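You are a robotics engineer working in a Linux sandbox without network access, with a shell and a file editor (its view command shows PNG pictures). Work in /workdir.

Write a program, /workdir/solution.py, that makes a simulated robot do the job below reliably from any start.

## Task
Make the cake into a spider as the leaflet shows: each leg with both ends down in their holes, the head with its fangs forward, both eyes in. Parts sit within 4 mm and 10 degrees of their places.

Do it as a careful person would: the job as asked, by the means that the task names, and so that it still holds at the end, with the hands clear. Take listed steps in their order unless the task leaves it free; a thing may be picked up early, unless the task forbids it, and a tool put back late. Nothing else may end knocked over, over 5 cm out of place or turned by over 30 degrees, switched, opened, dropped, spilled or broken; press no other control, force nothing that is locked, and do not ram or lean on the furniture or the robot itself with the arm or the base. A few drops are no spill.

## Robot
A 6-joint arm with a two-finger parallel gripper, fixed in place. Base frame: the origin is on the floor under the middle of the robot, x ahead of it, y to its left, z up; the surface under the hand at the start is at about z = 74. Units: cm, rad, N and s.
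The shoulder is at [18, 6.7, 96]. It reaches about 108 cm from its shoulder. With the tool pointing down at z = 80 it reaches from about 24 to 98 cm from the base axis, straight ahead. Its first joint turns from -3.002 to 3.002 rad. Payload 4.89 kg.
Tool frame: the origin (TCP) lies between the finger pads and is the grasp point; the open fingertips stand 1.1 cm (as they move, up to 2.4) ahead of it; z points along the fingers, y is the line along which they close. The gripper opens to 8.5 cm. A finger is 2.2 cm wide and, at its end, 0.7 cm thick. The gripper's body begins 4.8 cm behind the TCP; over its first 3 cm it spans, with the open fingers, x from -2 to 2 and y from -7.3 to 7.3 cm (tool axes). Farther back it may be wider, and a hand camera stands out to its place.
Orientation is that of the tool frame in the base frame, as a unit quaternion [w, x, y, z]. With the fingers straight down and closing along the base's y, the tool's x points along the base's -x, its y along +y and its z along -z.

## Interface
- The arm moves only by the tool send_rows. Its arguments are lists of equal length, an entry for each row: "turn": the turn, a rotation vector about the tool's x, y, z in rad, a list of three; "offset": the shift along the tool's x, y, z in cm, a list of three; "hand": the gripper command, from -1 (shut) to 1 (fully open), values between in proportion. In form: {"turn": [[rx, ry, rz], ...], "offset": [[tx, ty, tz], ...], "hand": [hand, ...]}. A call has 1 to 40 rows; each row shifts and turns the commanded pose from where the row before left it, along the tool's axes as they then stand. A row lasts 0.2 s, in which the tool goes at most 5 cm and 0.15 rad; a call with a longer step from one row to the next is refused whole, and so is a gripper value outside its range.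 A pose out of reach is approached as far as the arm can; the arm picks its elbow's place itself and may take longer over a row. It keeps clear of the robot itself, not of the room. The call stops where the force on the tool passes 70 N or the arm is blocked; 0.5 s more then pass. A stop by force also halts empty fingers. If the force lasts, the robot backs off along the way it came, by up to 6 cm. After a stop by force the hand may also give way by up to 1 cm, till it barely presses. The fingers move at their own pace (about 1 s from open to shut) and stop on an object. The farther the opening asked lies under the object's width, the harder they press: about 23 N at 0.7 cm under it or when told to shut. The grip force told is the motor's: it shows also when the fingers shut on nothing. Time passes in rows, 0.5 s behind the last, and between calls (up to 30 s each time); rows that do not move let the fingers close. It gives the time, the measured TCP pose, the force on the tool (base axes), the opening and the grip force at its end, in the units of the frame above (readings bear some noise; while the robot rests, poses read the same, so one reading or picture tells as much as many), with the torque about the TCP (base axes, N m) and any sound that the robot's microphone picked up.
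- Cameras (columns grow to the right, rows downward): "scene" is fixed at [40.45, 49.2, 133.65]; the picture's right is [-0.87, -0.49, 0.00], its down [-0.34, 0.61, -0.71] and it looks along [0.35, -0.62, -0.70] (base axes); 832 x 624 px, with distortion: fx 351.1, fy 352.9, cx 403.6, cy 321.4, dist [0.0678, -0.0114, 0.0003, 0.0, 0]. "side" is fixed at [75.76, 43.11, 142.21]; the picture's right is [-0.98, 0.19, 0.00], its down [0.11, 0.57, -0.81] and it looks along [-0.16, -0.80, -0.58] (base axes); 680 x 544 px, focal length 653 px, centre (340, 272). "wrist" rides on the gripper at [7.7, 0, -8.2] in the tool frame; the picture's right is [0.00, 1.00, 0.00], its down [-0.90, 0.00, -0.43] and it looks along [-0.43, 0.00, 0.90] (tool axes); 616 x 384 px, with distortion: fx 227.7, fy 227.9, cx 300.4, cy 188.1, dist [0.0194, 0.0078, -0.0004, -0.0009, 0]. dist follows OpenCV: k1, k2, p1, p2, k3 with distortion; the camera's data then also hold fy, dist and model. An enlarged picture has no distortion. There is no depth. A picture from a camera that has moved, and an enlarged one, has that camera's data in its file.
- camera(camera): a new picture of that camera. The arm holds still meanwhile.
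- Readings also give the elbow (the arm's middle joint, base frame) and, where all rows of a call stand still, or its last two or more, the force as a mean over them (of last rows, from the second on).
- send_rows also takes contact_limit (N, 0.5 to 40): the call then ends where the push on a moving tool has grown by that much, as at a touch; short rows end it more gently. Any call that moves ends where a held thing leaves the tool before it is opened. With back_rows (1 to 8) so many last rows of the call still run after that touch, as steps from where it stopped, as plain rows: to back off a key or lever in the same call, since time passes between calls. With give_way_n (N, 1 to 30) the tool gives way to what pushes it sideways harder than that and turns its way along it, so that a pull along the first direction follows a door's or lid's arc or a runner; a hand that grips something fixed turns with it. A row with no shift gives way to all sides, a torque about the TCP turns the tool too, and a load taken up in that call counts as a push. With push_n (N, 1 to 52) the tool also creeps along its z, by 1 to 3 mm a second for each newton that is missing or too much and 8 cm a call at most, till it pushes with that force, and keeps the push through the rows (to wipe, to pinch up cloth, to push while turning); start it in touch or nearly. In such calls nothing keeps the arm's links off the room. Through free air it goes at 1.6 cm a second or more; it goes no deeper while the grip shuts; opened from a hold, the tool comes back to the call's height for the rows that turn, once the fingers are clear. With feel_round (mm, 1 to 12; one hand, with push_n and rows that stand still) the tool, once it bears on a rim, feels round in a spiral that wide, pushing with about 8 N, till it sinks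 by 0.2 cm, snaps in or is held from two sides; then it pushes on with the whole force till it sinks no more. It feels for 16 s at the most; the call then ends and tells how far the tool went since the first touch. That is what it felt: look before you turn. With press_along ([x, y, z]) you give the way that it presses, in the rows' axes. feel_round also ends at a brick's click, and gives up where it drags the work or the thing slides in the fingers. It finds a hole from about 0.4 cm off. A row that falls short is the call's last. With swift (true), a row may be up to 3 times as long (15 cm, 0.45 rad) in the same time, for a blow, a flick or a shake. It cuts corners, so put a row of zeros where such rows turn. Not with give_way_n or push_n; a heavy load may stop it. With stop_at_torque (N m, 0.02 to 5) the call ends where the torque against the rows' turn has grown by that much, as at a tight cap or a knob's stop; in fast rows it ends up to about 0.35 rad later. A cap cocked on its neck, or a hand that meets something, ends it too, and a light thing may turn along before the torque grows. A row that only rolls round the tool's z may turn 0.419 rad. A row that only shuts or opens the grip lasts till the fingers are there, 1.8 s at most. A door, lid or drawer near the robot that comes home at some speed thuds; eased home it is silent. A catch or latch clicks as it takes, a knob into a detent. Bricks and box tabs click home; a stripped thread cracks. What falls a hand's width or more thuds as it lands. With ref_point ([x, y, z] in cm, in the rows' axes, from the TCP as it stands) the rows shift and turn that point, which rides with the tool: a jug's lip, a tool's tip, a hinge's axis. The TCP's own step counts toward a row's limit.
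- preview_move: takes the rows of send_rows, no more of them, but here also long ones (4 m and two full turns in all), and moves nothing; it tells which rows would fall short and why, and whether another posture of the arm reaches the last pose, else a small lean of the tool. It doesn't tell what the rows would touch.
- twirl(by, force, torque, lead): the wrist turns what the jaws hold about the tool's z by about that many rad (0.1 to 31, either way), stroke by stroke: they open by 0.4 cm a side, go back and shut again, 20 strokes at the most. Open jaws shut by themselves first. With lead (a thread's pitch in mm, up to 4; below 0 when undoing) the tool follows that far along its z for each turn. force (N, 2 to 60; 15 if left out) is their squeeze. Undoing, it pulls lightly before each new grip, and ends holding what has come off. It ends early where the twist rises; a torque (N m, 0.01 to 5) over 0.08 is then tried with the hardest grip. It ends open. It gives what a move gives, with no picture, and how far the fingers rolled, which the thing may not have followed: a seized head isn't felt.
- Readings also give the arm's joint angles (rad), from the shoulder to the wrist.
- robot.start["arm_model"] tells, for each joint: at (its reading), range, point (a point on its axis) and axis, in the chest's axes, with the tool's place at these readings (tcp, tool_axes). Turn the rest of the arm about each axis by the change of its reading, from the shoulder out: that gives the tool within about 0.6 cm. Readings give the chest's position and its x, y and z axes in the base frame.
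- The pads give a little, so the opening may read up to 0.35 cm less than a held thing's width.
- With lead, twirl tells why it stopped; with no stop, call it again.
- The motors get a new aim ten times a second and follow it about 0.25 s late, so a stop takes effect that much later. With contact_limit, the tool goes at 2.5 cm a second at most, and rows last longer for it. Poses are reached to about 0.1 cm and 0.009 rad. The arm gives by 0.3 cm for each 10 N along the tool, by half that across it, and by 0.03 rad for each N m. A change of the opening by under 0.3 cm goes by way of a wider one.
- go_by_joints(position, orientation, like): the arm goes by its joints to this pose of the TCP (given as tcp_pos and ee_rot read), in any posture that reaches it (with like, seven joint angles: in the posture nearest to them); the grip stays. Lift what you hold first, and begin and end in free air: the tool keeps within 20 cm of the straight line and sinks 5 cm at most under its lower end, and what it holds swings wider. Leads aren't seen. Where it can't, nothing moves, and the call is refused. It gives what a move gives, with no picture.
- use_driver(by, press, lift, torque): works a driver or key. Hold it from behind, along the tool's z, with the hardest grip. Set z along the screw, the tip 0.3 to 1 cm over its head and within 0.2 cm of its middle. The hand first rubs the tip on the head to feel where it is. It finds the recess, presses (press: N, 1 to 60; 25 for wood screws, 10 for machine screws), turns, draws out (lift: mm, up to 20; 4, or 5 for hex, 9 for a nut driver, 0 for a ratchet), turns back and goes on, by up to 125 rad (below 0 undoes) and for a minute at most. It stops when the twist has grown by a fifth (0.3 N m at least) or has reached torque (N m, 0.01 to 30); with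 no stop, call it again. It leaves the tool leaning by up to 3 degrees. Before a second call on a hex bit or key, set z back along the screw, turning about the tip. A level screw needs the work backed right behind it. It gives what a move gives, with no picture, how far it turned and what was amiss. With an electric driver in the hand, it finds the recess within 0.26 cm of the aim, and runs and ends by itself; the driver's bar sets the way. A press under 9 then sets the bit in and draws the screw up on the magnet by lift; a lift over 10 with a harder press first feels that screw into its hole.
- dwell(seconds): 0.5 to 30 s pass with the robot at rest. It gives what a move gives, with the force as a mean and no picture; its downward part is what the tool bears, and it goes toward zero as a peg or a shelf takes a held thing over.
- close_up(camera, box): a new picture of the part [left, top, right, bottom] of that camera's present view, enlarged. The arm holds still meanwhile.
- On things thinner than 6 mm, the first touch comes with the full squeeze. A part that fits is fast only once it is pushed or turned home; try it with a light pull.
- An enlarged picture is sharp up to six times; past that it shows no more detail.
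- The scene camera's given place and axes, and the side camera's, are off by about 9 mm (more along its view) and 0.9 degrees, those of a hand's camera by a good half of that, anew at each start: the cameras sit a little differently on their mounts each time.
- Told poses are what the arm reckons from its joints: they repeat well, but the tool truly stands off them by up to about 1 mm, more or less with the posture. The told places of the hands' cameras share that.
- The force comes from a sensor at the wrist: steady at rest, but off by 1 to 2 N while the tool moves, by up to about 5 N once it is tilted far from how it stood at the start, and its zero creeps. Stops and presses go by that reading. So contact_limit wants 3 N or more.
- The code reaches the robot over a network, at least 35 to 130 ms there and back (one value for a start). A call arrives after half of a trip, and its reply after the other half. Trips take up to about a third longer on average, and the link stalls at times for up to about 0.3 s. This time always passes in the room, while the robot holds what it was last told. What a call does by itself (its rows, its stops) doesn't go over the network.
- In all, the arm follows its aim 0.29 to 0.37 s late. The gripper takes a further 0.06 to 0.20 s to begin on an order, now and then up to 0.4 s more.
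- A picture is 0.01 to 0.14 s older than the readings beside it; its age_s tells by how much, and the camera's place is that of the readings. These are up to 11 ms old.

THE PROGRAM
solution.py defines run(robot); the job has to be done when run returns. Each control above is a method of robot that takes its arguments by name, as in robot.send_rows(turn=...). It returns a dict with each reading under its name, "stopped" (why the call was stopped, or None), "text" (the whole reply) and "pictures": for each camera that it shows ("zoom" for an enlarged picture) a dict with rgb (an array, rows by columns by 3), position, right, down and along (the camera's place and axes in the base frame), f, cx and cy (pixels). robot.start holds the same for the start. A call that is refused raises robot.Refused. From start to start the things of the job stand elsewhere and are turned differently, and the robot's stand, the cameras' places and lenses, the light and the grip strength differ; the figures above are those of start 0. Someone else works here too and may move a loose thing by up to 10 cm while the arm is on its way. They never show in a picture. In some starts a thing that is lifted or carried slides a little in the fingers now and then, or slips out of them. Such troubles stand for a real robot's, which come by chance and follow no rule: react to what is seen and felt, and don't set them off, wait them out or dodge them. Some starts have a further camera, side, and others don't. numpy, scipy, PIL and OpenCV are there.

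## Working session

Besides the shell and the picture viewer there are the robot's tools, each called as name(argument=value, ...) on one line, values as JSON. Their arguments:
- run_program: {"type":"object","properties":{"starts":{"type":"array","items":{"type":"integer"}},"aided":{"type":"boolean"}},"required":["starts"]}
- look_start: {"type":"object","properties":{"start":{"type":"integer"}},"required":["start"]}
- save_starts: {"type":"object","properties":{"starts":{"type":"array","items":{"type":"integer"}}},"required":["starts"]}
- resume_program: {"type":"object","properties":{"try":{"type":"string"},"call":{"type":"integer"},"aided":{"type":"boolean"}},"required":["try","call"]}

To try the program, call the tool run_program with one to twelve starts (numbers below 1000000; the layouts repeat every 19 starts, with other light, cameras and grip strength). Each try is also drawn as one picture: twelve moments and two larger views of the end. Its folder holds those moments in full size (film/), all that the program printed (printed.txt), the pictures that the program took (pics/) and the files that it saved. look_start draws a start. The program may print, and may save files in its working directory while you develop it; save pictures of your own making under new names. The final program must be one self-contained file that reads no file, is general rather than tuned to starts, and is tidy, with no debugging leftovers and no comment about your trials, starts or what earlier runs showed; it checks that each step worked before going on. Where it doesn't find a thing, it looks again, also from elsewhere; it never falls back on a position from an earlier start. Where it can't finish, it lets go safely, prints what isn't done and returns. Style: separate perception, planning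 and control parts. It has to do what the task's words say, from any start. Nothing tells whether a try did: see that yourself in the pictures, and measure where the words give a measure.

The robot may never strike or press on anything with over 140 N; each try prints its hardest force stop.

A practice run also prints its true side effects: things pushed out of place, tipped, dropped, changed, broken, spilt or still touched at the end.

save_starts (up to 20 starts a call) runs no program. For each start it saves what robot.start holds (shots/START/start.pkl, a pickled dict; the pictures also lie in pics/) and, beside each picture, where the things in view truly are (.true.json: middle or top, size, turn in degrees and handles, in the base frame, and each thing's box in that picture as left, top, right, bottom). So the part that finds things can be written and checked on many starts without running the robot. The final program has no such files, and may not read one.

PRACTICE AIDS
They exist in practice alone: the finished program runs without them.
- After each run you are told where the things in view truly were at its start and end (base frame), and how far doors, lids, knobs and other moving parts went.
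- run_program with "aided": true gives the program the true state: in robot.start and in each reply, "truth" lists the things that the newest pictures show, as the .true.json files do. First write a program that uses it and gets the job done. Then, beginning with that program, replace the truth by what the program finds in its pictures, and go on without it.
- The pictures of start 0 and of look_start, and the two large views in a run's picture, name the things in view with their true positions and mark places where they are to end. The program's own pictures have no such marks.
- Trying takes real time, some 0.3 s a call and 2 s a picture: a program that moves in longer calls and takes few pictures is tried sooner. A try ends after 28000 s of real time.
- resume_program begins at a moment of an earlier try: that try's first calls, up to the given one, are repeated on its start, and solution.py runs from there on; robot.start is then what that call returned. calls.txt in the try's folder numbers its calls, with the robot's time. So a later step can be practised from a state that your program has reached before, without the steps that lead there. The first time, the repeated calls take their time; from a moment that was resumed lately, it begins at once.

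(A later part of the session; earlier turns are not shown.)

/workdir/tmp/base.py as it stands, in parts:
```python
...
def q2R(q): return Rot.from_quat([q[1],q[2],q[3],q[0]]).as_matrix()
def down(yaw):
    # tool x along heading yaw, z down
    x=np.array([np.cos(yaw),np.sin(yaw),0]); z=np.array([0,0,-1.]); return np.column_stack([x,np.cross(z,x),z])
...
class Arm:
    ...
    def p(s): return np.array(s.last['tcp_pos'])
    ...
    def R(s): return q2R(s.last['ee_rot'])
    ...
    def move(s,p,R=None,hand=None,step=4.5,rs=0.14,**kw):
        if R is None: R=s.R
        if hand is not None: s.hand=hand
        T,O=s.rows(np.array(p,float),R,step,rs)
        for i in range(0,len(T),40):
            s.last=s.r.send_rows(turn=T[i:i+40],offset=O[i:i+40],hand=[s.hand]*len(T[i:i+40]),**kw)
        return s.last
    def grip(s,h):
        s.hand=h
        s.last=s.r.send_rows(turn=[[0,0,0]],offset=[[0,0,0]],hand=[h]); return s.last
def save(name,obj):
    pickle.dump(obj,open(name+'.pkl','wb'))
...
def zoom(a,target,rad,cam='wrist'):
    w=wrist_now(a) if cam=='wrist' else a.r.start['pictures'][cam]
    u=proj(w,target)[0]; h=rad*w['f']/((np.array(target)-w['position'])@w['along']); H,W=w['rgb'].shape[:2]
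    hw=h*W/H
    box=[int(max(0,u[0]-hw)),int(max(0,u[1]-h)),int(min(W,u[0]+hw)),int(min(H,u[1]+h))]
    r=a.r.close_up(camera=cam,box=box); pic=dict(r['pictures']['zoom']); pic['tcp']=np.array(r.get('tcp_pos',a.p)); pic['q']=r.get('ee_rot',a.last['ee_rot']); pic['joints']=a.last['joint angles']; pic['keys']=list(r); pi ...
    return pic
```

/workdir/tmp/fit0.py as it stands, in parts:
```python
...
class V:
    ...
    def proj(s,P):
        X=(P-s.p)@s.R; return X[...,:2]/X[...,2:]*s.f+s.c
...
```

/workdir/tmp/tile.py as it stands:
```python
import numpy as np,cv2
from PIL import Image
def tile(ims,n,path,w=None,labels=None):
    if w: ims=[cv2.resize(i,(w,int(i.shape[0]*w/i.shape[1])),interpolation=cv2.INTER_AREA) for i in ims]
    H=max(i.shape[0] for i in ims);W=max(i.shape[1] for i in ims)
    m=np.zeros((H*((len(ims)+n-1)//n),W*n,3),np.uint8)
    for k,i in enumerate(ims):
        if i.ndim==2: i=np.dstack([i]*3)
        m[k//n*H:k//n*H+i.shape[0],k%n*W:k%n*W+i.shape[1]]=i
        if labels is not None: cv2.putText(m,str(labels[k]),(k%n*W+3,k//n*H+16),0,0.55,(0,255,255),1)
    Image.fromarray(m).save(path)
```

```bash
cd /workdir; cat > tmp/arm2.py <<'E'
def tool(yaw,lean=(0,0)):
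    return Rot.from_rotvec([lean[0],lean[1],0]).as_matrix()@down(yaw)
def split(R,p):
    z=R[:,2]; ax=np.cross([0,0,-1.],z); s=np.linalg.norm(ax); lean=ax/max(s,1e-9)*np.arctan2(s,-z[2])
    x=Rot.from_rotvec(-lean).apply(R[:,0]); yaw=np.arctan2(x[1],x[0])
    mid=np.arctan2(p[1],p[0])-np.arcsin(min(1,15/np.hypot(p[0],p[1])))+np.pi
    return np.array([mid+(yaw-mid+np.pi)%(2*np.pi)-np.pi,lean[0],lean[1]])
class Arm2(Arm):
    def rows(s,p,R,step=4.5,rs=0.14):
        p0,R0=s.p,s.R; a0,a1=split(R0,p0),split(R,p)
        n=int(max(1,np.ceil(1.5*np.linalg.norm(p-p0)/step),np.ceil(1.5*np.linalg.norm(a1-a0)/rs)))
        t=np.arange(n+1)/n; t=t*t*(3-2*t); T=[];O=[]
        Rs=[tool(*(lambda a:(a[0],a[1:]))(a0+k*(a1-a0))) for k in t]
        for i in range(n):
            T.append(Rot.from_matrix(Rs[i].T@Rs[i+1]).as_rotvec().tolist()); O.append((Rs[i].T@(p-p0)*(t[i+1]-t[i])).tolist())
        return T+[[0,0,0]]*2,O+[[0,0,0]]*2
def hv(w): return w/4.26-1
E
cat tmp/base.py tmp/arm2.py > solution.py; cat >> solution.py <<'E'
def run(robot):
    a=Arm2(robot); out=[]
    T=robot.start['truth']; B=[t for t in T if t['name']=='cake board'][0]
    by=np.radians(B['yaw']-90); fw=np.array([np.cos(by),np.sin(by),0]); C=np.array(B['centre'])*[1,1,0]+1.2*fw+[0,0,80.2]
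    def log(tag,r,tgt=None): print(tag,r['t'],r['tcp_pos'],None if tgt is None else (np.array(r['tcp_pos'])-tgt).round(2),r['ft_force'],r['opening'],r['finger_force'],r['stopped'])
    def near(name,P,r):
        c=[t for t in r['truth'] if t['name']==name]
        if not c: return None
        t=min(c,key=lambda t:np.linalg.norm(np.array(t['centre'])-P)); return t['centre'],t['yaw'],t['tilt']
    def snap(tag,P,rad,cam):
        z=zoom(a,P,rad,cam); z['tag']=tag; out.append(z)
    for name,kx,kz,span,angs in (('short chocolate leg',3.15,3.43,5.65,[86,114,-86,-114]),('long chocolate leg',4.05,4.53,7.25,[58,142,-58,-142])):
        for t,ang in zip([t for t in T if t['name']==name],angs):
            y=np.radians(t['yaw']); d=np.array([np.cos(y),np.sin(y),0])
            K=np.array(t['centre'])*[1,1,0]+(kx-span/2)*d+[0,0,80.2+kz]; G=K+[0,0,1.5]; R=down(y)
            a.move(G+[0,0,9],R,hand=hv(3.2)); log('over',a.move(G,R,step=2),G)
            log('grip',a.grip(-1),G)
            log('lift',a.move(G+[0,0,2.5],R,step=.5)); 
            if ang in(86,58): snap('lifted',K+[0,0,-2],8,'side')
            a.move(G+[0,0,12],R)
            y=by+np.radians(ang); d=np.array([np.cos(y),np.sin(y),0]); K=C+(5.3+kx)*d+[0,0,kz]; G=K+[0,0,1.5]; R=down(y)
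            a.move(G+[0,0,12],R); log('hover',a.move(G+[0,0,2.2],R),G)
            r=robot.camera(camera='wrist'); print('   truth',near(name,K,r),(C+(5.3+span/2)*d).round(2),np.degrees(y))
            if ang in(86,58): snap('hover',K+[0,0,-2],5,'wrist'); snap('hover',K+[0,0,-2],8,'side')
            log('down',a.move(G+[0,0,.1],R,step=.25,contact_limit=4),G)
            log('open',a.grip(hv(3.0)),G)
            a.move(G+[0,0,12],R); r=robot.camera(camera='wrist'); print('   truth',near(name,K,r))
    t=[t for t in T if 'head' in t['name']][0]; y=np.radians(t['yaw']-90); H=np.array(t['centre'])*[1,1,0]+[0,0,t['foot_top_z'][1]]
    G=H+[0,0,-1.4+2.1]; R=down(y+np.radians(45)); a.move(G+[0,0,20],R,hand=hv(6.5)); snap('head',H,4,'side'); log('over',a.move(G,R,step=2),G); log('grip',a.grip(-1),G); snap('head',H,8,'side')
    a.move(G+[0,0,20],R); H=C+4*fw+[0,0,2.1]; G=H+[0,0,.7]; R=down(by+np.radians(45)); a.move(G+[0,0,15],R); log('hover',a.move(G+[0,0,2.6],R),G); snap('hover',H+[0,0,2.6],4,'wrist');snap('hover',H+[0,0,2.6],5,'side')
    log('down',a.move(G,R,step=.25,contact_limit=4),G); snap('in',H,8,'side'); log('open',a.grip(hv(5.7)),G); a.move(G+[0,0,12],R); r=robot.camera(camera='wrist'); print('   truth',near(t['name'],H,r),H)
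    for t,s in zip([t for t in T if 'eye' in t['name']],(1,-1)):
        G=np.array(t['centre'])*[1,1,0]+[0,0,75.5+2.35]; R=down(by+np.pi/2); a.move(G+[0,0,18],R,hand=hv(3.5)); log('over',a.move(G,R,step=2),G); log('grip',a.grip(-1),G)
        a.move(G+[0,0,18],R); E=H+.2*fw+s*1.15*np.cross([0,0,1],fw); G=E+[0,0,.3+2.35]; a.move(G+[0,0,12],R); log('hover',a.move(G+[0,0,2],R),G); snap('hover',E+[0,0,2],3,'wrist');snap('hover',E+[0,0,2],5,'side')
        log('down',a.move(G-[0,0,.2],R,step=.25,contact_limit=4),G); log('open',a.grip(hv(3)),G); a.move(G+[0,0,12],R); r=robot.camera(camera='wrist'); print('   truth',near(t['name'],E,r),E)
    snap('end',C,12,'side'); snap('end',C,12,'wrist')
    save('geo',out)
E
```

```text
(no output)
```

run_program(starts=[3], aided=true)

```text
start 3: the program ran to its end; ended at 298 s after 143 calls; force stops 0; side effects: sp leg0 broken; sp leg1 broken; sp leg2 broken; sp leg4 broken; sp leg5 broken; sp leg7 broken; picture: runs/005_start3/film.png
truly, at the start (base frame, cm): long chocolate leg middle [96.4, -14.4, 80.2], turned 117.0 degrees; short chocolate leg middle [92.5, -17.3, 79.6], turned 117.0 degrees; long chocolate leg middle [87.9, -18.8, 80.2], turned 117.0 degrees; short chocolate leg middle [83.9, -21.7, 79.6], turned 117.0 degrees; long chocolate leg middle [48.3, -57.8, 80.2], turned 137.0 degrees; short chocolate leg middle [45.7, -61.9, 79.6], turned 137.0 degrees; long chocolate leg middle [41.8, -64.9, 80.2], turned 137.0 degrees; short chocolate leg middle [39.2, -68.9, 79.6], turned 137.0 degrees; chocolate spider head middle [24.8, -65.2, 75.9], turned -132.0 degrees; sugar eye middle [26.2, -57.8, 75.5], turned 134.0 degrees; sugar eye middle [43.2, -48.1, 75.5], turned -49.0 degrees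; cake board middle [61.0, -36.9, 78.4], turned -135.0 degrees; drying block middle [89.8, -17.3, 77.1], turned -153.0 degrees; marker cap middle [88.9, 4.8, 74.5], turned 25.0 degrees
truly, at the end (base frame, cm): long chocolate leg middle [51.6, -39.5, 78.0], turned 165.0 degrees; short chocolate leg middle [54.8, -41.9, 79.6], turned -123.0 degrees; long chocolate leg middle [85.1, -20.6, 80.2], turned 131.0 degrees; short chocolate leg middle [57.3, -43.5, 79.6], turned -110.0 degrees; long chocolate leg middle [62.1, -27.5, 80.2], turned 77.0 degrees; short chocolate leg middle [65.2, -29.9, 79.6], turned 52.0 degrees; long chocolate leg middle [68.8, -37.2, 80.2], turned -7.0 degrees; short chocolate leg middle [67.6, -33.2, 79.6], turned 21.0 degrees; chocolate spider head middle [57.3, -33.2, 80.6], turned -131.0 degrees; sugar eye middle [56.9, -35.2, 80.7], turned -77.0 degrees; sugar eye middle [56.2, -31.4, 81.6], turned 120.0 degrees; cake board middle [61.0, -36.9, 78.4], turned -135.0 degrees; leaflet middle [78.6, -53.5, 87.3], turned -135.0 degrees; topper stand middle [33.3, -50.2, 75.1], turned -135.0 degrees; drying block middle [86.9, -18.6, 77.1], turned -142.0 degrees; drying block middle [43.1, -62.8, 77.1], turned -133.0 degrees
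 3.19 0.0 None
grip 202.4 [41.49, -64.7, 86.24] [ 0.   -0.09  0.01] [0.3, -0.5, 0.2] 0.61 29.4 None
lift 205.2 [41.45, -64.6, 88.7] None [0.2, -0.1, -1.0] 0.61 29.8 None
hover 215.6 [69.38, -37.15, 88.45] [-0.05  0.04  2.22] [0.1, -0.2, 0.2] 0.61 29.5 None
   truth ([69.0, -37.1, 82.4], -6.0, 1) [ 69.01 -37.14  80.2 ] -366.99999999999994
down 219.4 [69.41, -37.17, 86.32] [-0.02  0.02  0.09] [0.3, -0.7, 0.3] 0.61 29.8 None
open 220.8 [69.41, -37.17, 86.32] [-0.02  0.02  0.09] [0.2, -0.7, -0.1] 3.0 0.1 None
   truth ([68.9, -37.2, 80.2], -6.0, 1)
over 235.4 [24.75, -65.21, 78.45] [-0.05 -0.01 -0.05] [0.4, -0.3, -0.3] 6.5 0.1 None
grip 237.3 [24.78, -65.22, 78.59] [-0.02 -0.02  0.09] [-0.1, -0.3, 2.5] 2.85 27.0 None
hover 246.4 [57.2, -33.18, 85.57] [-0.12  0.04  2.57] [0.3, -0.4, -0.3] 1.82 26.9 None
down 249.6 [57.36, -33.17, 84.04] [0.04 0.05 1.04] [0.1, -0.9, -0.5] 1.75 25.3 stopped in row 11: the force on the tool changed by as much as was asked; the commanded pose now lies on the row's line, as far along as the tool got
open 251.2 [57.36, -33.17, 84.04] [0.04 0.05 1.04] [0.3, -0.5, 0.0] 5.74 0.1 None
   truth ([57.3, -33.2, 80.6], -131.0, 0) [ 57.32304474 -33.22304474  82.3       ]
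over 261.1 [26.18, -57.84, 77.89] [-0.02 -0.04  0.04] [0.3, -0.6, 0.3] 3.53 0.0 None
grip 262.6 [26.19, -57.83, 77.9] [-0.01 -0.03  0.05] [-0.1, -0.9, -0.4] 0.68 31.4 None
hover 270.6 [56.41, -33.86, 87.01] [0.04 0.03 2.06] [0.2, -1.0, 0.2] 0.68 31.5 None
down 273.5 [56.32, -33.98, 86.03] [-0.05 -0.09  1.08] [0.5, -0.5, 0.5] 0.68 31.4 stopped in row 10: the force on the tool changed by as much as was asked; the commanded pose now lies on the row's line, as far along as the tool got
open 274.8 [56.38, -33.89, 85.99] [0.01 0.   1.04] [0.4, -0.5, -0.3] 3.0 0.1 None
   truth ([56.9, -35.2, 80.7], -77.0, 93) [ 56.36845058 -33.89479618  82.3       ]
over 283.3 [43.1, -48.0, 77.79] [-0.1   0.1  -0.06] [0.4, -0.4, 0.1] 3.5 0.0 None
grip 284.9 [43.11, -47.99, 77.8] [-0.09  0.11 -0.05] [0.5, -0.4, -0.3] 0.68 31.5 None
hover 292.1 [58.02, -32.26, 86.86] [0.03 0.01 1.91] [0.7, -0.3, 0.4] 0.68 31.5 None
down 294.5 [58.01, -32.22, 86.15] [0.02 0.05 1.2 ] [0.1, 0.0, 1.0] 0.68 31.8 stopped in row 8: the force on the tool changed by as much as was asked; the commanded pose now lies on the row's line, as far along as the tool got
open 295.8 [58.01, -32.22, 86.16] [0.02 0.05 1.21] [0.4, -0.2, -0.2] 3.0 0.2 None
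   truth ([56.2, -31.4, 81.6], 120.0, 146) [ 57.99479618 -32.26845058  82.3       ]
```

```bash
cd /workdir; cut -c1-150 runs/005_start3/printed.txt | head -50; python3 - <<'E'
import pickle,sys
sys.path.insert(0,'tmp')
from tile import *
g=pickle.load(open('runs/005_start3/geo.pkl','rb'))
tile([p['rgb'] for p in g],5,'tmp/c.png',380,[p['tag'] for p in g])
E
```

```text
over 6.0 [92.4, -17.05, 85.23] [ 0.05 -0.04  0.1 ] [-0.7, -0.1, 0.0] 3.15 0.2 None
grip 7.6 [92.4, -17.05, 85.23] [ 0.05 -0.04  0.1 ] [-0.2, 0.2, 0.1] 0.61 29.4 None
lift 10.3 [92.34, -16.95, 87.52] None [-0.1, 0.0, -1.0] 0.61 29.3 None
hover 19.4 [53.78, -41.57, 87.35] [0.01 0.03 2.22] [-0.3, -0.3, -0.2] 0.61 29.6 None
   truth ([54.1, -41.4, 81.8], -140.0, 1) [ 54.02 -41.38  80.2 ] -139.0
down 23.5 [53.79, -41.63, 85.26] [ 0.02 -0.03  0.13] [0.0, 0.0, 0.2] 0.61 29.4 None
open 24.8 [53.79, -41.63, 85.27] [ 0.02 -0.03  0.14] [0.0, -0.4, 0.1] 3.0 0.1 None
   truth ([54.1, -41.4, 79.6], -139.0, 1)
over 34.5 [83.82, -21.38, 85.09] [ 0.07  0.03 -0.04] [-0.9, -0.3, 0.3] 3.19 0.1 None
grip 36.0 [83.81, -21.37, 85.09] [ 0.06  0.04 -0.04] [-0.4, -0.4, 0.3] 0.61 29.6 None
lift 38.8 [83.76, -21.37, 87.65] None [-0.1, -0.3, -0.8] 0.61 29.2 None
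hover 48.8 [57.1, -43.97, 87.3] [-0.02 -0.03  2.17] [0.0, -0.1, 0.1] 0.61 29.3 None
   truth ([57.3, -43.7, 81.8], -111.0, 1) [ 57.24 -43.64  80.2 ] -110.99999999999999
down 52.6 [57.11, -43.99, 85.25] [-0.01 -0.05  0.12] [0.0, -0.3, 0.3] 0.61 29.7 None
open 54.1 [57.11, -43.99, 85.25] [-0.01 -0.05  0.12] [-0.1, -0.3, 0.5] 3.0 0.0 None
   truth ([57.3, -43.7, 79.6], -111.0, 0)
over 64.0 [45.47, -61.59, 85.1] [ 0.01  0.09 -0.03] [0.1, -0.8, 0.0] 3.19 0.1 None
grip 65.6 [45.47, -61.59, 85.11] [ 0.01  0.09 -0.02] [0.2, 0.0, 0.6] 0.61 29.7 None
lift 68.3 [45.48, -61.69, 87.56] None [0.1, -0.1, -0.6] 0.61 29.7 None
hover 76.7 [65.79, -29.72, 87.42] [ 0.09 -0.05  2.29] [0.0, -0.1, 0.0] 0.61 29.6 None
   truth ([65.5, -29.9, 81.9], 49.0, 1) [ 65.48 -29.92  80.2 ] -311.0
down 80.8 [65.73, -29.66, 85.16] [0.03 0.01 0.03] [0.0, -0.2, 0.3] 0.61 30.1 None
open 82.1 [65.73, -29.66, 85.16] [0.03 0.01 0.03] [0.1, -0.1, -0.2] 3.0 0.0 None
   truth ([65.4, -29.9, 79.6], 49.0, 1)
over 91.2 [38.96, -68.67, 85.13] [-0.    0.01 -0.  ] [0.3, -0.2, 0.4] 3.19 0.0 None
grip 92.5 [38.96, -68.67, 85.13] [-0.    0.01 -0.  ] [0.0, -0.4, 0.4] 0.61 29.6 None
lift 95.2 [38.97, -68.66, 87.59] None [-0.3, 0.2, -0.7] 0.61 29.5 None
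hover 104.6 [67.98, -33.02, 87.28] [-0.06  0.    2.15] [0.2, -0.1, 0.1] 0.61 29.4 None
   truth ([67.6, -33.1, 81.8], 21.0, 1) [ 67.74 -33.14  80.2 ] -339.0
down 108.5 [68.03, -32.99, 85.23] [-0.01  0.03  0.1 ] [0.4, -0.2, -0.3] 0.61 29.4 None
open 109.8 [68.03, -32.99, 85.23] [-0.01  0.03  0.1 ] [0.4, -0.4, 0.1] 3.0 0.0 None
   truth ([67.6, -33.1, 79.6], 21.0, 1)
over 118.5 [96.16, -14.02, 86.24] [-0.05  0.    0.01] [-0.3, -0.3, -0.4] 3.19 0.0 None
grip 120.0 [96.17, -14.02, 86.25] [-0.04  0.    0.02] [0.0, -0.2, 0.0] 0.61 29.4 None
lift 122.9 [96.05, -13.99, 88.75] None [0.5, -0.2, -1.1] 0.61 29.4 None
hover 130.6 [51.05, -38.06, 88.42] [0.01 0.09 2.19] [0.5, -0.5, 0.2] 0.65 30.3 None
   truth ([51.7, -36.9, 82.5], -173.0, 14) [ 51.46 -38.06  80.2 ] -167.0
down 133.6 [51.1, -38.18, 87.1] [ 0.06 -0.03  0.87] [-0.1, -0.5, 0.5] 0.68 30.3 stopped in row 10: the force on the tool changed by as much as was ask
open 135.1 [51.1, -38.19, 87.11] [ 0.06 -0.04  0.88] [0.0, -0.3, 0.2] 3.0 0.0 None
   truth ([51.6, -39.6, 78.0], 166.0, 112)
over 143.8 [87.75, -18.48, 86.21] [ 0.04 -0.06 -0.02] [0.8, 0.0, -0.1] 3.19 0.0 None
grip 145.4 [87.75, -18.48, 86.22] [ 0.04 -0.06 -0.01] [0.5, 0.2, -0.2] 0.0 25.5 None
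lift 148.1 [87.74, -18.39, 88.73] None [0.4, -0.4, -0.7] 0.0 24.8 None
hover 159.1 [61.29, -45.37, 88.4] [-0.   -0.04  2.17] [0.3, -0.5, 0.2] 0.0 25.1 None
   truth ([51.6, -39.6, 78.0], 166.0, 112) [ 61.24 -44.91  80.2 ] -83.0
down 162.9 [61.31, -45.39, 86.35] [ 0.02 -0.06  0.12] [0.1, -0.5, -0.1] 0.0 24.8 None
open 164.5 [61.31, -45.39, 86.35] [ 0.02 -0.06  0.12] [0.6, -0.4, 0.3] 3.0 0.0 None
   truth ([51.6, -39.6, 78.0], 166.0, 112)
over 175.6 [47.95, -57.54, 86.19] [-0.04 -0.03 -0.04] [0.1, -0.3, -0.3] 3.19 0.0 None
grip 176.9 [47.95, -57.53, 86.2] [-0.04 -0.02 -0.03] [0.2, -0.3, 0.2] 0.61 29.7 None
```

View /workdir/tmp/c.png

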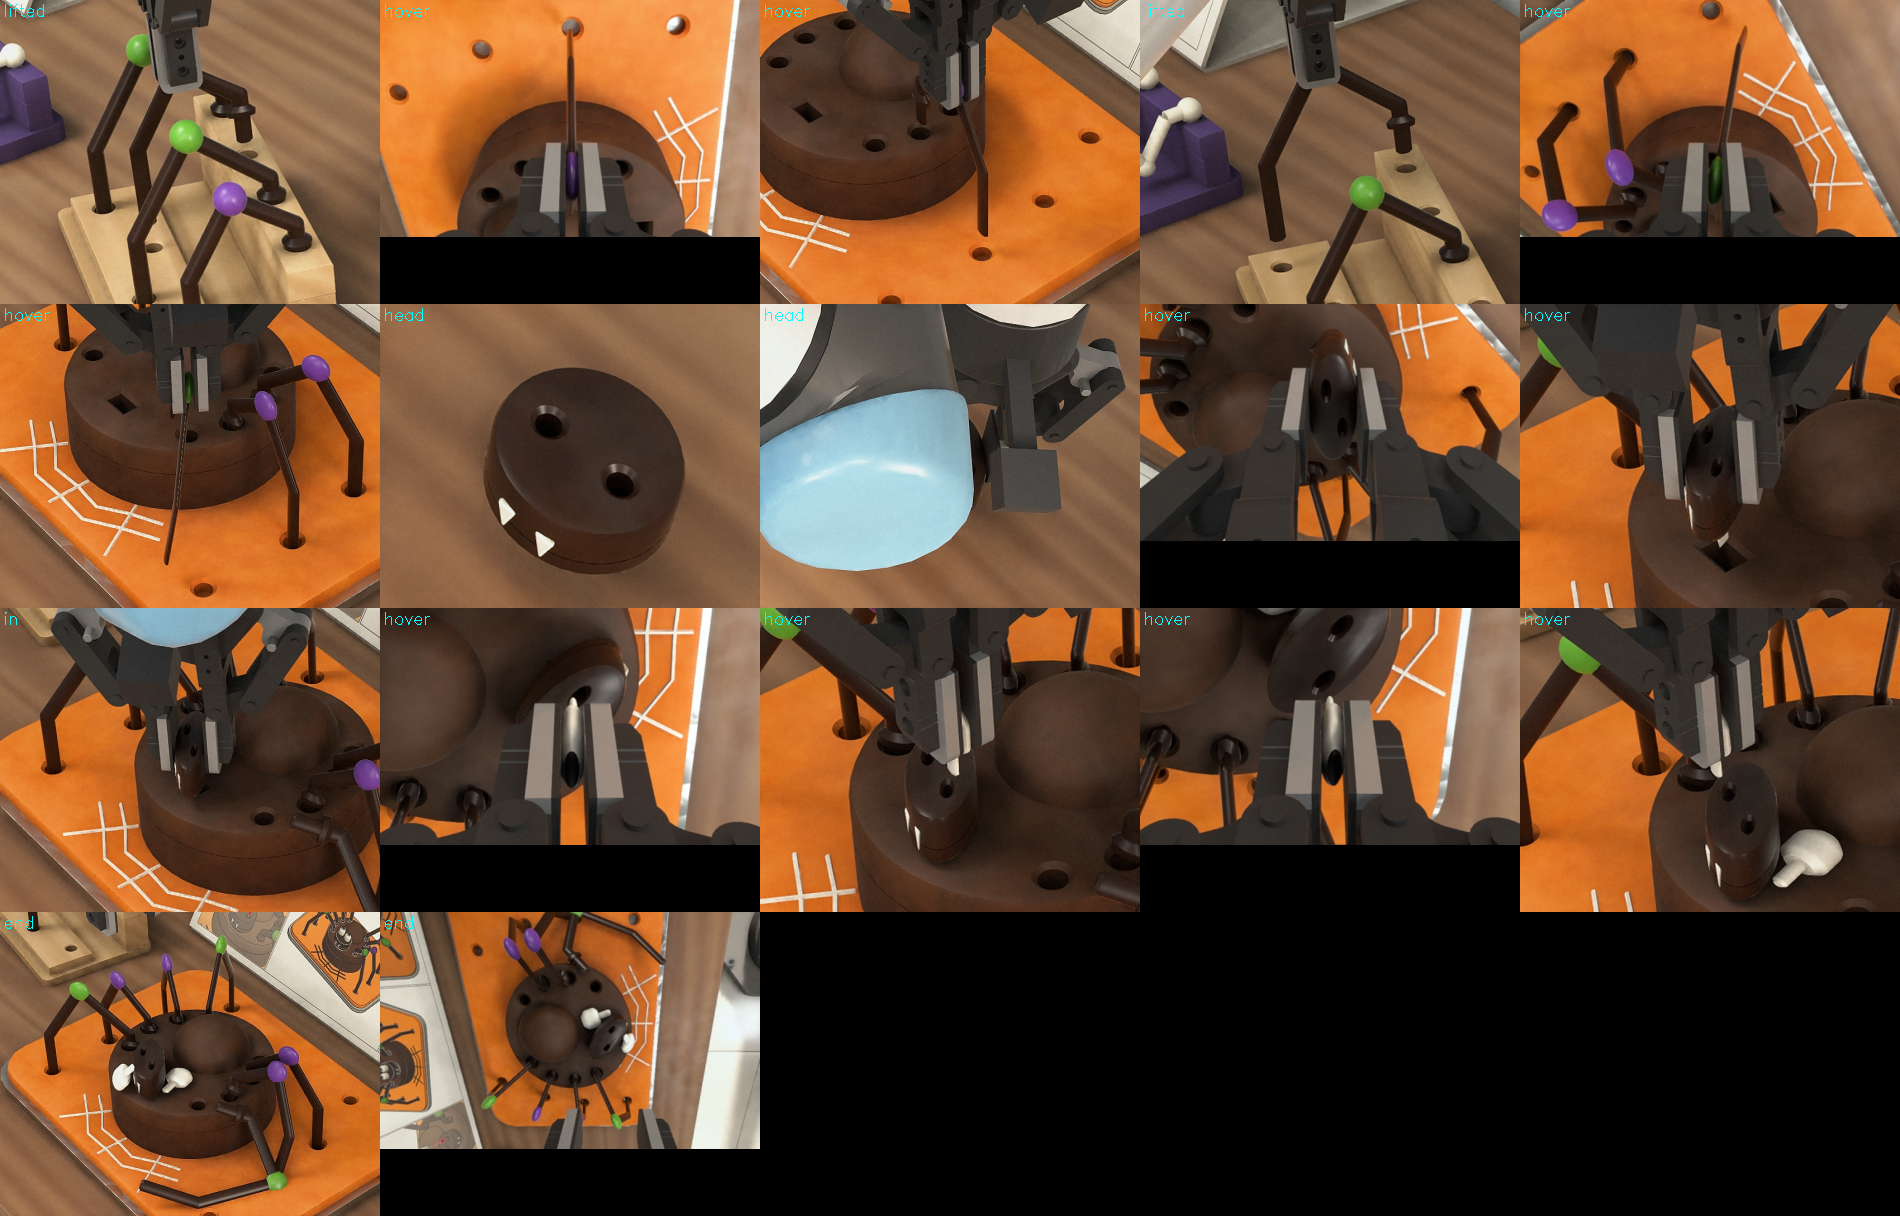

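```bash
cd /workdir; cat tmp/base.py tmp/arm2.py > solution.py; cat >> solution.py <<'E'
def run(robot):
    a=Arm2(robot); out=[]
    T=robot.start['truth']; B=[t for t in T if t['name']=='cake board'][0]
    by=np.radians(B['yaw']-90); fw=np.array([np.cos(by),np.sin(by),0]); C=np.array(B['centre'])*[1,1,0]+1.2*fw+[0,0,80.2]
    def log(tag,r,tgt=None): print(tag,None if tgt is None else (np.array(r['tcp_pos'])-tgt).round(2),r['ft_force'],r['opening'],r['finger_force'],(r['stopped'] or '')[:60],end=' | ')
    def near(name,P,r):
        c=[t for t in r['truth'] if t['name']==name]
        if not c: return None
        t=min(c,key=lambda t:np.linalg.norm(np.array(t['centre'])-P)); return t['centre'],t['yaw'],t['tilt']
    def snap(tag,P,rad,cam):
        z=zoom(a,P,rad,cam); z['tag']=tag; out.append(z)
    W=iter([1.65,1.6,1.55,1.5,1.45,1.4,1.3,1.15])
    for name,kx,kz,span,angs in (('short chocolate leg',3.15,3.43,5.65,[86,114,-86,-114]),('long chocolate leg',4.05,4.53,7.25,[58,142,-58,-142])):
        for t,ang in zip([t for t in T if t['name']==name],angs):
            w=next(W); print('\nW',w,t['centre'])
            y=np.radians(t['yaw']); d=np.array([np.cos(y),np.sin(y),0])
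            K=np.array(t['centre'])*[1,1,0]+(kx-span/2)*d+[0,0,80.2+kz]; G=K+[0,0,1.5]; R=down(y)
            a.move(G+[0,0,9],R,hand=hv(3.2)); a.move(G,R,step=2)
            a.grip(hv(2.1)); log('grip',a.grip(hv(w)),G); log('dw',robot.dwell(seconds=1))
            log('lift',a.move(G+[0,0,2.5],R,step=.5)); 
            a.move(G+[0,0,9],R)
            y=by+np.radians(ang); d=np.array([np.cos(y),np.sin(y),0]); K=C+(5.3+kx)*d+[0,0,kz]; G=K+[0,0,1.5]; R=down(y)
            a.move(G+[0,0,9],R); log('hover',a.move(G+[0,0,2.2],R),G)
            snap(f'hover {w}',K+[0,0,-2],5,'wrist'); r=robot.camera(camera='wrist'); print('\n   truth',near(name,K,r),(C+(5.3+span/2)*d).round(2),round(np.degrees(y)))
            log('down',a.move(G+[0,0,.1],R,step=.25,contact_limit=3),G)
            log('open',a.grip(hv(3.0)),G)
            a.move(G+[0,0,9],R); r=robot.camera(camera='wrist'); print('\n   truth',near(name,K,r))
    t=[t for t in T if 'head' in t['name']][0]; y=np.radians(t['yaw']-90); H=np.array(t['centre'])*[1,1,0]+[0,0,t['foot_top_z'][1]]
    G=H+[0,0,-1.4+2.1]; R=down(y+np.radians(45)); a.move(G+[0,0,20],R,hand=hv(6.5)); a.move(G,R,step=2); a.grip(hv(5.4)); log('grip',a.grip(hv(4.85)),G)
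    a.move(G+[0,0,20],R); H=C+4*fw+[0,0,2.1]; G=H+[0,0,.7]; R=down(by+np.radians(45)); a.move(G+[0,0,15],R); log('hover',a.move(G+[0,0,2.6],R),G); snap('hover',H+[0,0,2.6],4,'wrist');snap('hover',H+[0,0,2.6],5,'side')
    log('down',a.move(G,R,step=.25,contact_limit=3),G); snap('in',H,8,'side'); log('open',a.grip(hv(5.7)),G); a.move(G+[0,0,12],R); r=robot.camera(camera='wrist'); print('\n   truth',near(t['name'],H,r),H)
    for t,s,w in zip([t for t in T if 'eye' in t['name']],(1,-1),(1.78,1.7)):
        G=np.array(t['centre'])*[1,1,0]+[0,0,75.5+2.35]; R=down(by+np.pi/2); a.move(G+[0,0,18],R,hand=hv(3.5)); a.move(G,R,step=2); a.grip(hv(2.4)); log('grip',a.grip(hv(w)),G)
        a.move(G+[0,0,18],R); E=H+.2*fw+s*1.15*np.cross([0,0,1],fw); G=E+[0,0,.3+2.35]; a.move(G+[0,0,12],R); log('hover',a.move(G+[0,0,2],R),G); snap('hover',E+[0,0,2],3,'wrist');snap('hover',E+[0,0,2],5,'side')
        log('down',a.move(G-[0,0,.2],R,step=.25,contact_limit=3),G); log('open',a.grip(hv(3)),G); a.move(G+[0,0,12],R); r=robot.camera(camera='wrist'); print('\n   truth',near(t['name'],E,r),E)
    snap('end',C,12,'side'); snap('end',C,12,'wrist')
    save('geo',out)
E
```

```text
(no output)
```

run_program(starts=[2], aided=true)

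```text
start 2: the program ran to its end; ended at 322 s after 162 calls; force stops 0; side effects: none; picture: runs/006_start2/film.png
truly, at the start (base frame, cm): long chocolate leg middle [84.8, 6.4, 80.2], turned 147.0 degrees; short chocolate leg middle [82.9, 1.9, 79.6], turned 147.0 degrees; long chocolate leg middle [79.6, -1.6, 80.2], turned 147.0 degrees; short chocolate leg middle [77.6, -6.1, 79.6], turned 147.0 degrees; long chocolate leg middle [46.0, -39.2, 80.2], turned 139.0 degrees; short chocolate leg middle [43.4, -43.3, 79.6], turned 139.0 degrees; long chocolate leg middle [39.7, -46.4, 80.2], turned 139.0 degrees; short chocolate leg middle [37.1, -50.6, 79.6], turned 139.0 degrees; chocolate spider head middle [37.2, -63.2, 75.9], turned 49.0 degrees; sugar eye middle [49.6, -50.5, 75.5], turned 143.0 degrees; sugar eye middle [26.7, -35.0, 75.5], turned 123.0 degrees; drying block middle [80.5, 0.6, 77.1], turned -123.0 degrees; cake board middle [61.0, -22.7, 78.4], turned -135.0 degrees; marker cap middle [88.9, 19.0, 74.5], turned 25.0 degrees
truly, at the end (base frame, cm): long chocolate leg middle [51.4, -23.5, 80.2], turned -172.0 degrees; short chocolate leg middle [54.1, -27.1, 79.6], turned -139.0 degrees; long chocolate leg middle [61.2, -30.7, 80.2], turned -83.0 degrees; short chocolate leg middle [56.7, -29.2, 80.0], turned -121.0 degrees; long chocolate leg middle [62.1, -13.3, 80.2], turned 77.0 degrees; short chocolate leg middle [43.4, -43.3, 79.6], turned 139.0 degrees; long chocolate leg middle [68.9, -22.9, 80.2], turned -7.0 degrees; short chocolate leg middle [71.9, -18.6, 76.4], turned 159.0 degrees; chocolate spider head middle [57.3, -19.0, 80.6], turned -135.0 degrees; sugar eye middle [45.7, -54.1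, 75.4], turned 129.0 degrees; sugar eye middle [57.9, -18.1, 82.8], turned 125.0 degrees; cake board middle [61.0, -22.7, 78.4], turned -135.0 degrees; leaflet middle [80.1, -36.3, 87.3], turned -135.0 degrees; drying block middle [80.5, 0.6, 77.1], turned -123.0 degrees; topper stand middle [33.1, -35.9, 75.1], turned -135.0 degrees; drying block middle [40.9, -44.3, 77.1], turned -131.0 degrees
wn [-0.04 -0.01  0.12] [0.2, -0.2, 0.3] 1.53 1.3  | open [-0.03 -0.01  0.12] [0.1, 0.0, 0.3] 3.0 0.1  | 
   truth ([51.5, -23.9, 80.2], -167.0, 0)

W 1.4 [79.6, -1.6, 80.2]
grip [0.04 0.01 0.06] [0.2, -0.2, 0.7] 1.53 1.6  | dw None [0.3, -0.4, 0.5] 1.53 1.5  | lift None [-0.2, -0.1, 0.0] 1.53 1.6  | hover [-0.01  0.    2.18] [0.4, 0.2, -0.2] 1.53 2.0  | 
   truth ([61.3, -30.6, 82.3], -83.0, 1) [ 61.24 -30.71  80.2 ] -83
down [ 0.01 -0.01  0.15] [0.1, -0.3, 0.2] 1.53 1.6  | open [ 0.02 -0.02  0.14] [-0.2, -0.4, 0.1] 2.95 0.0  | 
   truth ([61.3, -30.7, 80.2], -83.0, 0)

W 1.3 [46.0, -39.2, 80.2]
grip [-0.04 -0.02  0.01] [0.4, -0.1, 0.8] 1.44 3.4  | dw None [0.3, -0.3, 0.9] 1.44 3.5  | lift None [0.5, 0.3, -0.8] 1.44 3.1  | hover [0.03 0.02 2.16] [-0.1, 0.1, 1.0] 1.44 3.5  | 
   truth ([62.1, -13.2, 82.3], 77.0, 1) [ 62.16 -13.16  80.2 ] -283
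down [-0.01  0.03  0.18] [0.5, 0.0, 0.3] 1.44 3.2  | open [-0.01  0.03  0.18] [0.3, 0.3, 0.5] 3.0 0.1  | 
   truth ([62.1, -13.2, 80.2], 77.0, 0)

W 1.15 [39.7, -46.4, 80.2]
grip [ 0.09 -0.05  0.05] [0.5, 0.0, 0.6] 1.36 6.0  | dw None [0.4, 0.2, 0.3] 1.36 3.4  | lift None [0.5, -0.3, -0.7] 1.36 4.0  | hover [-0.   -0.07  2.24] [0.2, -0.4, 0.1] 1.36 4.4  | 
   truth ([69.1, -22.9, 82.4], -8.0, 1) [ 69.01 -22.94  80.2 ] -367
down [-0.    0.04  0.12] [0.3, -0.9, 0.3] 1.36 4.7  | open [-0.    0.04  0.12] [0.2, -0.6, 0.3] 3.0 0.1  | 
   truth ([68.9, -22.9, 80.2], -7.0, 0)
grip [ 0.02 -0.06  0.01] [0.1, 0.4, -0.5] 4.91 0.1 stopped in row 1: the held thing left the tool; the commande | hover [0.07 0.02 2.62] [0.1, -0.5, 0.2] 4.89 0.8  | down [-0.02 -0.01  0.  ] [0.4, -0.2, 0.5] 4.89 0.2  | open [-0.02 -0.01 -0.01] [0.3, -0.2, 0.2] 5.68 0.0  | 
   truth ([57.3, -19.0, 80.6], -135.0, 0) [ 57.32304474 -19.02304474  82.3       ]
grip [0.06 0.08 0.  ] [0.5, -0.6, 0.4] 1.81 0.0  | hover [-0.02 -0.04  2.1 ] [0.7, -0.6, 0.2] 1.81 0.0  | down [-0.04 -0.04  0.  ] [-0.2, -0.1, 0.4] 1.81 0.1 stopped in row 14: the force on the tool changed by as much  | open [-0.04 -0.04  0.01] [0.0, -0.1, 0.2] 3.0 0.0  | 
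   truth ([26.7, -35.0, 75.5], 123.0, 0) [ 56.36845058 -19.69479618  82.3       ]
grip [ 0.14 -0.09  0.26] [2.0, 0.2, 9.8] 1.76 1.5  | hover [-0.   -0.05  2.03] [0.6, 0.0, 0.5] 1.72 1.1  | down [-0.02 -0.02  0.38] [0.2, 0.1, 0.8] 1.76 1.0 stopped in row 11: the force on the tool changed by as much  | open [-0.01 -0.02  0.39] [0.4, 0.0, 0.6] 3.04 0.1  | 
   truth ([57.9, -18.1, 82.8], 125.0, 0) [ 57.99479618 -18.06845058  82.3       ]
```

```bash
cd /workdir; cut -c1-420 runs/006_start2/printed.txt | head -31; python3 - <<'E'
import pickle,sys
sys.path.insert(0,'tmp')
from tile import *
g=pickle.load(open('runs/006_start2/geo.pkl','rb'))
g=[g[i] for i in (0,1,4,7,8,9,10,13,14,15)]
tile([p['rgb'] for p in g],5,'tmp/c.png',380,[p['tag'] for p in g])
E
```

```text
W 1.65 [82.9, 1.9, 79.6]
grip [ 0.01  0.02 -0.03] [0.3, 0.0, 0.4] 1.68 0.1  | dw None [0.1, 0.1, 0.4] 1.68 0.0  | lift None [0.4, -0.4, -0.3] 1.68 0.3  | hover [ 0.01 -0.    2.25] [0.3, 0.4, -0.1] 1.68 0.3  | 
   truth ([54.0, -27.2, 81.9], -139.0, 0) [ 54.02 -27.18  80.2 ] -139
down [ 0.03 -0.01  0.11] [-0.2, -0.4, 0.5] 1.68 0.2  | open [ 0.03 -0.01  0.11] [0.1, -0.6, 0.7] 2.95 0.1  | 
   truth ([54.0, -27.2, 79.6], -139.0, 0)

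W 1.6 [77.6, -6.1, 79.6]
grip [0.   0.06 0.01] [0.4, 0.0, 0.1] 1.6 1.2  | dw None [-0.1, 0.1, 0.3] 1.6 0.9  | lift None [-0.2, 0.4, -0.4] 1.6 0.6  | hover [0.02 0.04 2.21] [-0.3, 0.3, 0.6] 1.6 1.3  | 
   truth ([57.4, -29.2, 81.8], -112.0, 1) [ 57.24 -29.44  80.2 ] -111
down [-0.02 -0.02  0.82] [0.1, -0.4, 0.2] 1.6 1.0 stopped in row 10: the force on the tool changed by as much  | open [-0.02 -0.02  0.83] [-0.2, -0.3, 0.3] 3.0 0.1  | 
   truth ([56.7, -29.2, 80.0], -121.0, 14)

W 1.55 [43.4, -43.3, 79.6]
grip [-0.   -0.03  0.03] [-0.3, 0.4, 0.1] 1.6 0.1 stopped in row 1: the held thing left the tool; the commande | dw None [-0.1, 0.1, 0.0] 1.6 0.0  | lift None [0.0, 0.3, 0.3] 1.6 0.1  | hover [-0.01  0.05  2.25] [0.4, 0.2, 0.7] 1.6 0.0  | 
   truth ([56.7, -29.2, 80.0], -121.0, 14) [ 65.48 -15.72  80.2 ] -311
down [0.06 0.04 0.09] [0.1, -0.2, 0.3] 1.6 0.2  | open [0.06 0.04 0.1 ] [0.4, -0.3, 0.6] 3.0 0.1  | 
   truth ([56.7, -29.2, 80.0], -121.0, 14)

W 1.5 [37.1, -50.6, 79.6]
grip [ 0.01 -0.01 -0.03] [-0.2, 0.2, 0.7] 1.55 1.7  | dw None [-0.3, -0.1, 0.7] 1.55 1.0  | lift None [-0.7, 0.3, 0.1] 1.55 1.2  | hover [-0.05 -0.01  2.23] [0.2, 0.0, 0.6] 1.55 1.3  | 
   truth ([65.5, -17.4, 82.7], 34.0, 44) [ 67.74 -18.94  80.2 ] -339
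down [-0.03 -0.01  0.12] [-0.3, -0.2, 0.5] 1.55 1.3  | open [-0.03 -0.01  0.12] [-0.3, -0.2, 0.6] 3.04 0.0  | 
   truth ([71.9, -18.6, 76.4], 159.0, 88)

W 1.45 [84.8, 6.4, 80.2]
grip [-0.05  0.04  0.  ] [-0.1, 0.3, 0.6] 1.53 1.8  | dw None [0.1, 0.7, 0.7] 1.53 1.5  | lift None [-0.1, 0.5, -0.1] 1.53 1.6  | hover [0.01 0.04 2.18] [0.4, -0.2, 0.7] 1.53 1.6  | 
   truth ([51.6, -23.8, 82.4], -167.0, 0) [ 51.46 -23.86  80.2 ] -167
down [-0.04 -0.01  0.12] [0.2, -0.2, 0.3] 1.53 1.3  | open [-0.03 -0.01  0.12] [0.1, 0.0, 0.3] 3.0 0.1  | 
   truth ([51.5, -23.9, 80.2], -167.0, 0)
```

View /workdir/tmp/c.png

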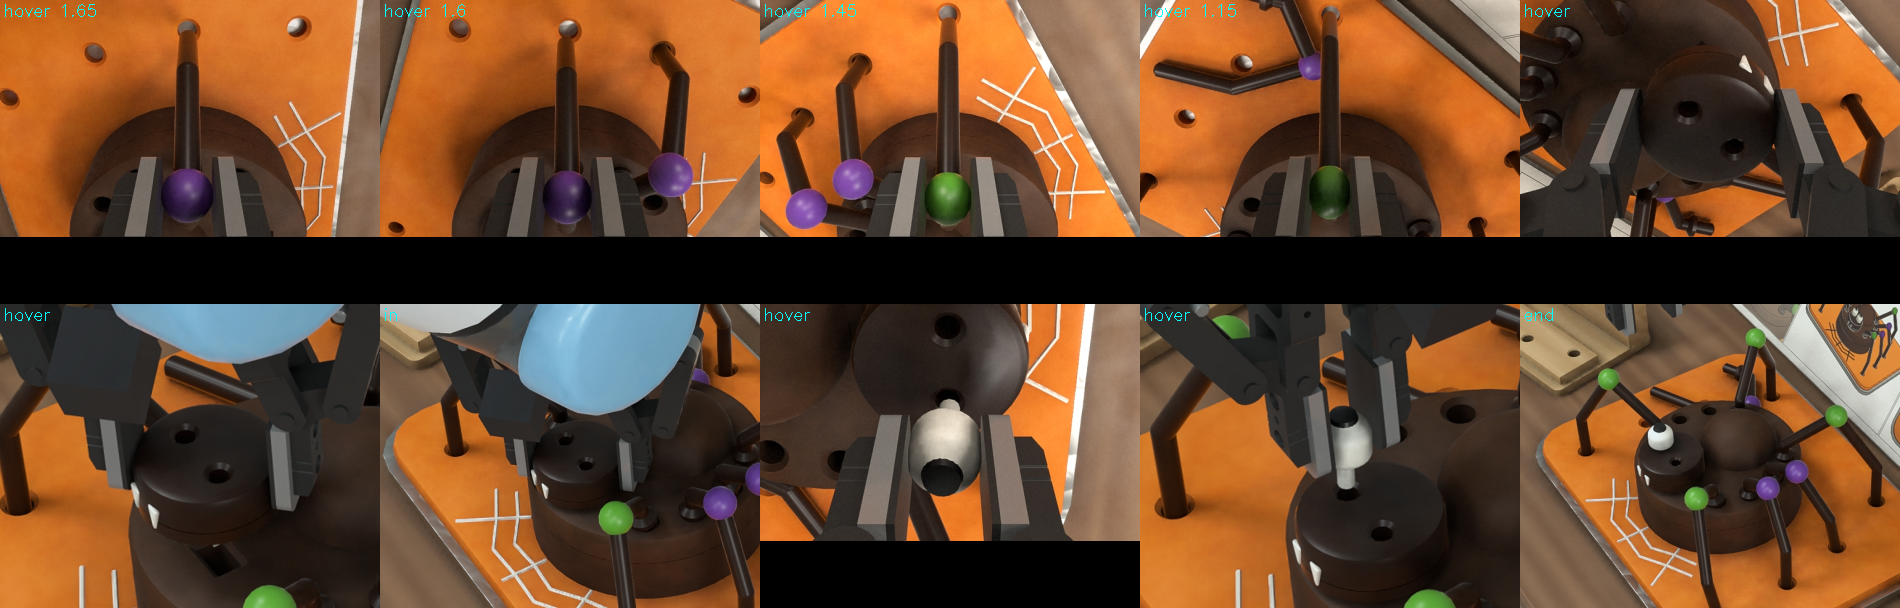

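```bash
cd /workdir; cat > tmp/lay.py <<'E'
exec(open('/workdir/tmp/fit0.py').read())
import json
g=pickle.load(open('runs/003_start0/geo.pkl','rb'))
ims=[]
def boxes(w):
    tip=1.1+np.sqrt(5.75**2-(w/2-.55)**2)-4.4; B=[]
    for s0,s1,y0,y1,x in((0,.6,0,.9,1.1),(.6,3.6,0,1.45,1.1),(3.6,6,0,3.2,1.95)):
        for sg in(1,-1): B.append((-x,x,*sorted([sg*(w/2+y0),sg*(w/2+y1)]),tip-s1,tip-s0))
    Y=max(w/2+3.2,6.4)
    B+=[(-2,2,-Y,Y,-9.5,tip-6),(-3.8,3.8,-3.8,3.8,-20,-6.5),(6.3,10,-1.4,1.4,-11.5,-7.4),(-6,-3.8,-1.5,1.5,-13,-7.5)]
    return B
for k,w in((2,2.13),(3,8.52)):
    p=g['grip'][k]; R=q2R(p['q']); im=cv2.resize(p['rgb'],None,fx=2,fy=2,interpolation=cv2.INTER_CUBIC); im=(255*(im/255.)**.6).astype(np.uint8)
    for b in boxes(w):
        C=np.array([[x,y,z] for x in b[:2] for y in b[2:4] for z in b[4:]]); uv=proj(p,C@R.T+p['tcp'])*2
        for i in range(8):
            for j in (1,2,4):
                if not i&j: cv2.line(im,tuple(uv[i].astype(int)),tuple(uv[i|j].astype(int)),(0,255,0),1,cv2.LINE_AA)
    ims.append(im[250:1000,350:1100])
tile(ims,2,'tmp/a.png')
d=pickle.load(open('shots/0/start.pkl','rb'))
for s in range(19):
    seen={}
    for c in ('scene','side','wrist'):
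        for t in json.load(open(f'shots/{s}/pics/000_{c}.true.json'))['things']: seen[(t['name'],tuple(t['centre']))]=t
    B=[t for t in seen.values() if t['name']=='cake board']
    if not B: print(s,'no board'); continue
    c=np.array(B[0]['centre'][:2]); f=np.array([-1,1])/2**.5; l=np.array([-1,-1])/2**.5
    o=lambda t:'(%.0f,%.0f)'%((t['centre'][:2]-c)@f,(t['centre'][:2]-c)@l)
    L=[t for t in seen.values() if 'leg' in t['name']]
    print(s,c,'legs',*[o(L[i]) for i in(0,3,4,7)],*[t['name'].split()[-1]+o(t) for t in seen.values() if 'leg' not in t['name'] and 'board' not in t['name'] and 'block' not in t['name']])
E
python3 tmp/lay.py
```

```text
0 [ 64.5 -33.3] legs (1,-35) (7,-23) (-6,22) (-6,37) head(6,20) eye(-3,47) eye(15,40) stand(8,30)
1 [ 61.  -36.9] legs (3,-42) (4,-27) (-5,21) (-7,35) head(16,35) eye(17,22) eye(-11,44) stand(10,29)
2 [ 61.  -22.7] legs (4,-37) (0,-23) (-1,22) (-3,37) head(-12,45) eye(-12,28) eye(16,33) cap(10,-49)
3 [ 61.  -36.9] legs (-9,-41) (-5,-27) (-6,24) (-7,38) head(6,46) eye(10,39) eye(5,21) cap(10,-49)
4 [ 64.5 -33.3] legs (3,-38) (5,-24) (-4,20) (-5,35) head(14,23) eye(1,46) eye(5,38)
5 no board
6 [ 68.  -36.9] legs (5,-38) (8,-24) (-4,22) (-6,36) head(-0,49) eye(17,26) eye(12,18)
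7 [ 50.4 -40.4] legs (10,-35) (4,-22) (-8,27) (-4,41) head(14,23) eye(7,44) eye(12,40) stand(9,28) leaflet(-24,0)
8 [ 64.5 -40.4] legs (-3,-41) (-11,-29) (-6,21) (-8,36) head(9,49) eye(-1,43) eye(15,19)
9 [ 61.  -22.7] legs (4,-37) (1,-23) (-2,27) (-4,41) head(-17,33) eye(15,23) eye(-13,41) stand(10,29) leaflet(-24,2)
10 [ 61.  -29.8] legs (5,-35) (-1,-21) (-7,24) (-3,38) head(16,30) eye(7,19) eye(12,39) stand(10,29)
11 no board
12 [ 61.  -36.9] legs (-4,-38) (3,-25) (-5,21) (-8,36) head(1,46) eye(-7,42) eye(17,30) stand(10,29) leaflet(-24,0)
13 no board
14 no board
15 [ 57.4 -47.5] legs (2,-40) (-5,-27) (-5,21) (-5,36) head(11,28) eye(-13,30) eye(17,13) leaflet(-24,-10)
16 [ 64.5 -26.3] legs (7,-40) (-1,-28) (-4,23) (-4,37) head(7,45) eye(-13,35) eye(17,14) stand(10,29) leaflet(-24,-5)
17 [ 61. -44.] legs (1,-40) (7,-27) (-9,26) (-11,40) head(2,39) eye(18,39) eye(15,20)
18 [ 61.  -29.8] legs (-7,-38) (-7,-24) (-6,21) (-4,36) head(15,20) eye(7,39) eye(-5,43) stand(11,27) leaflet(-23,0)
```

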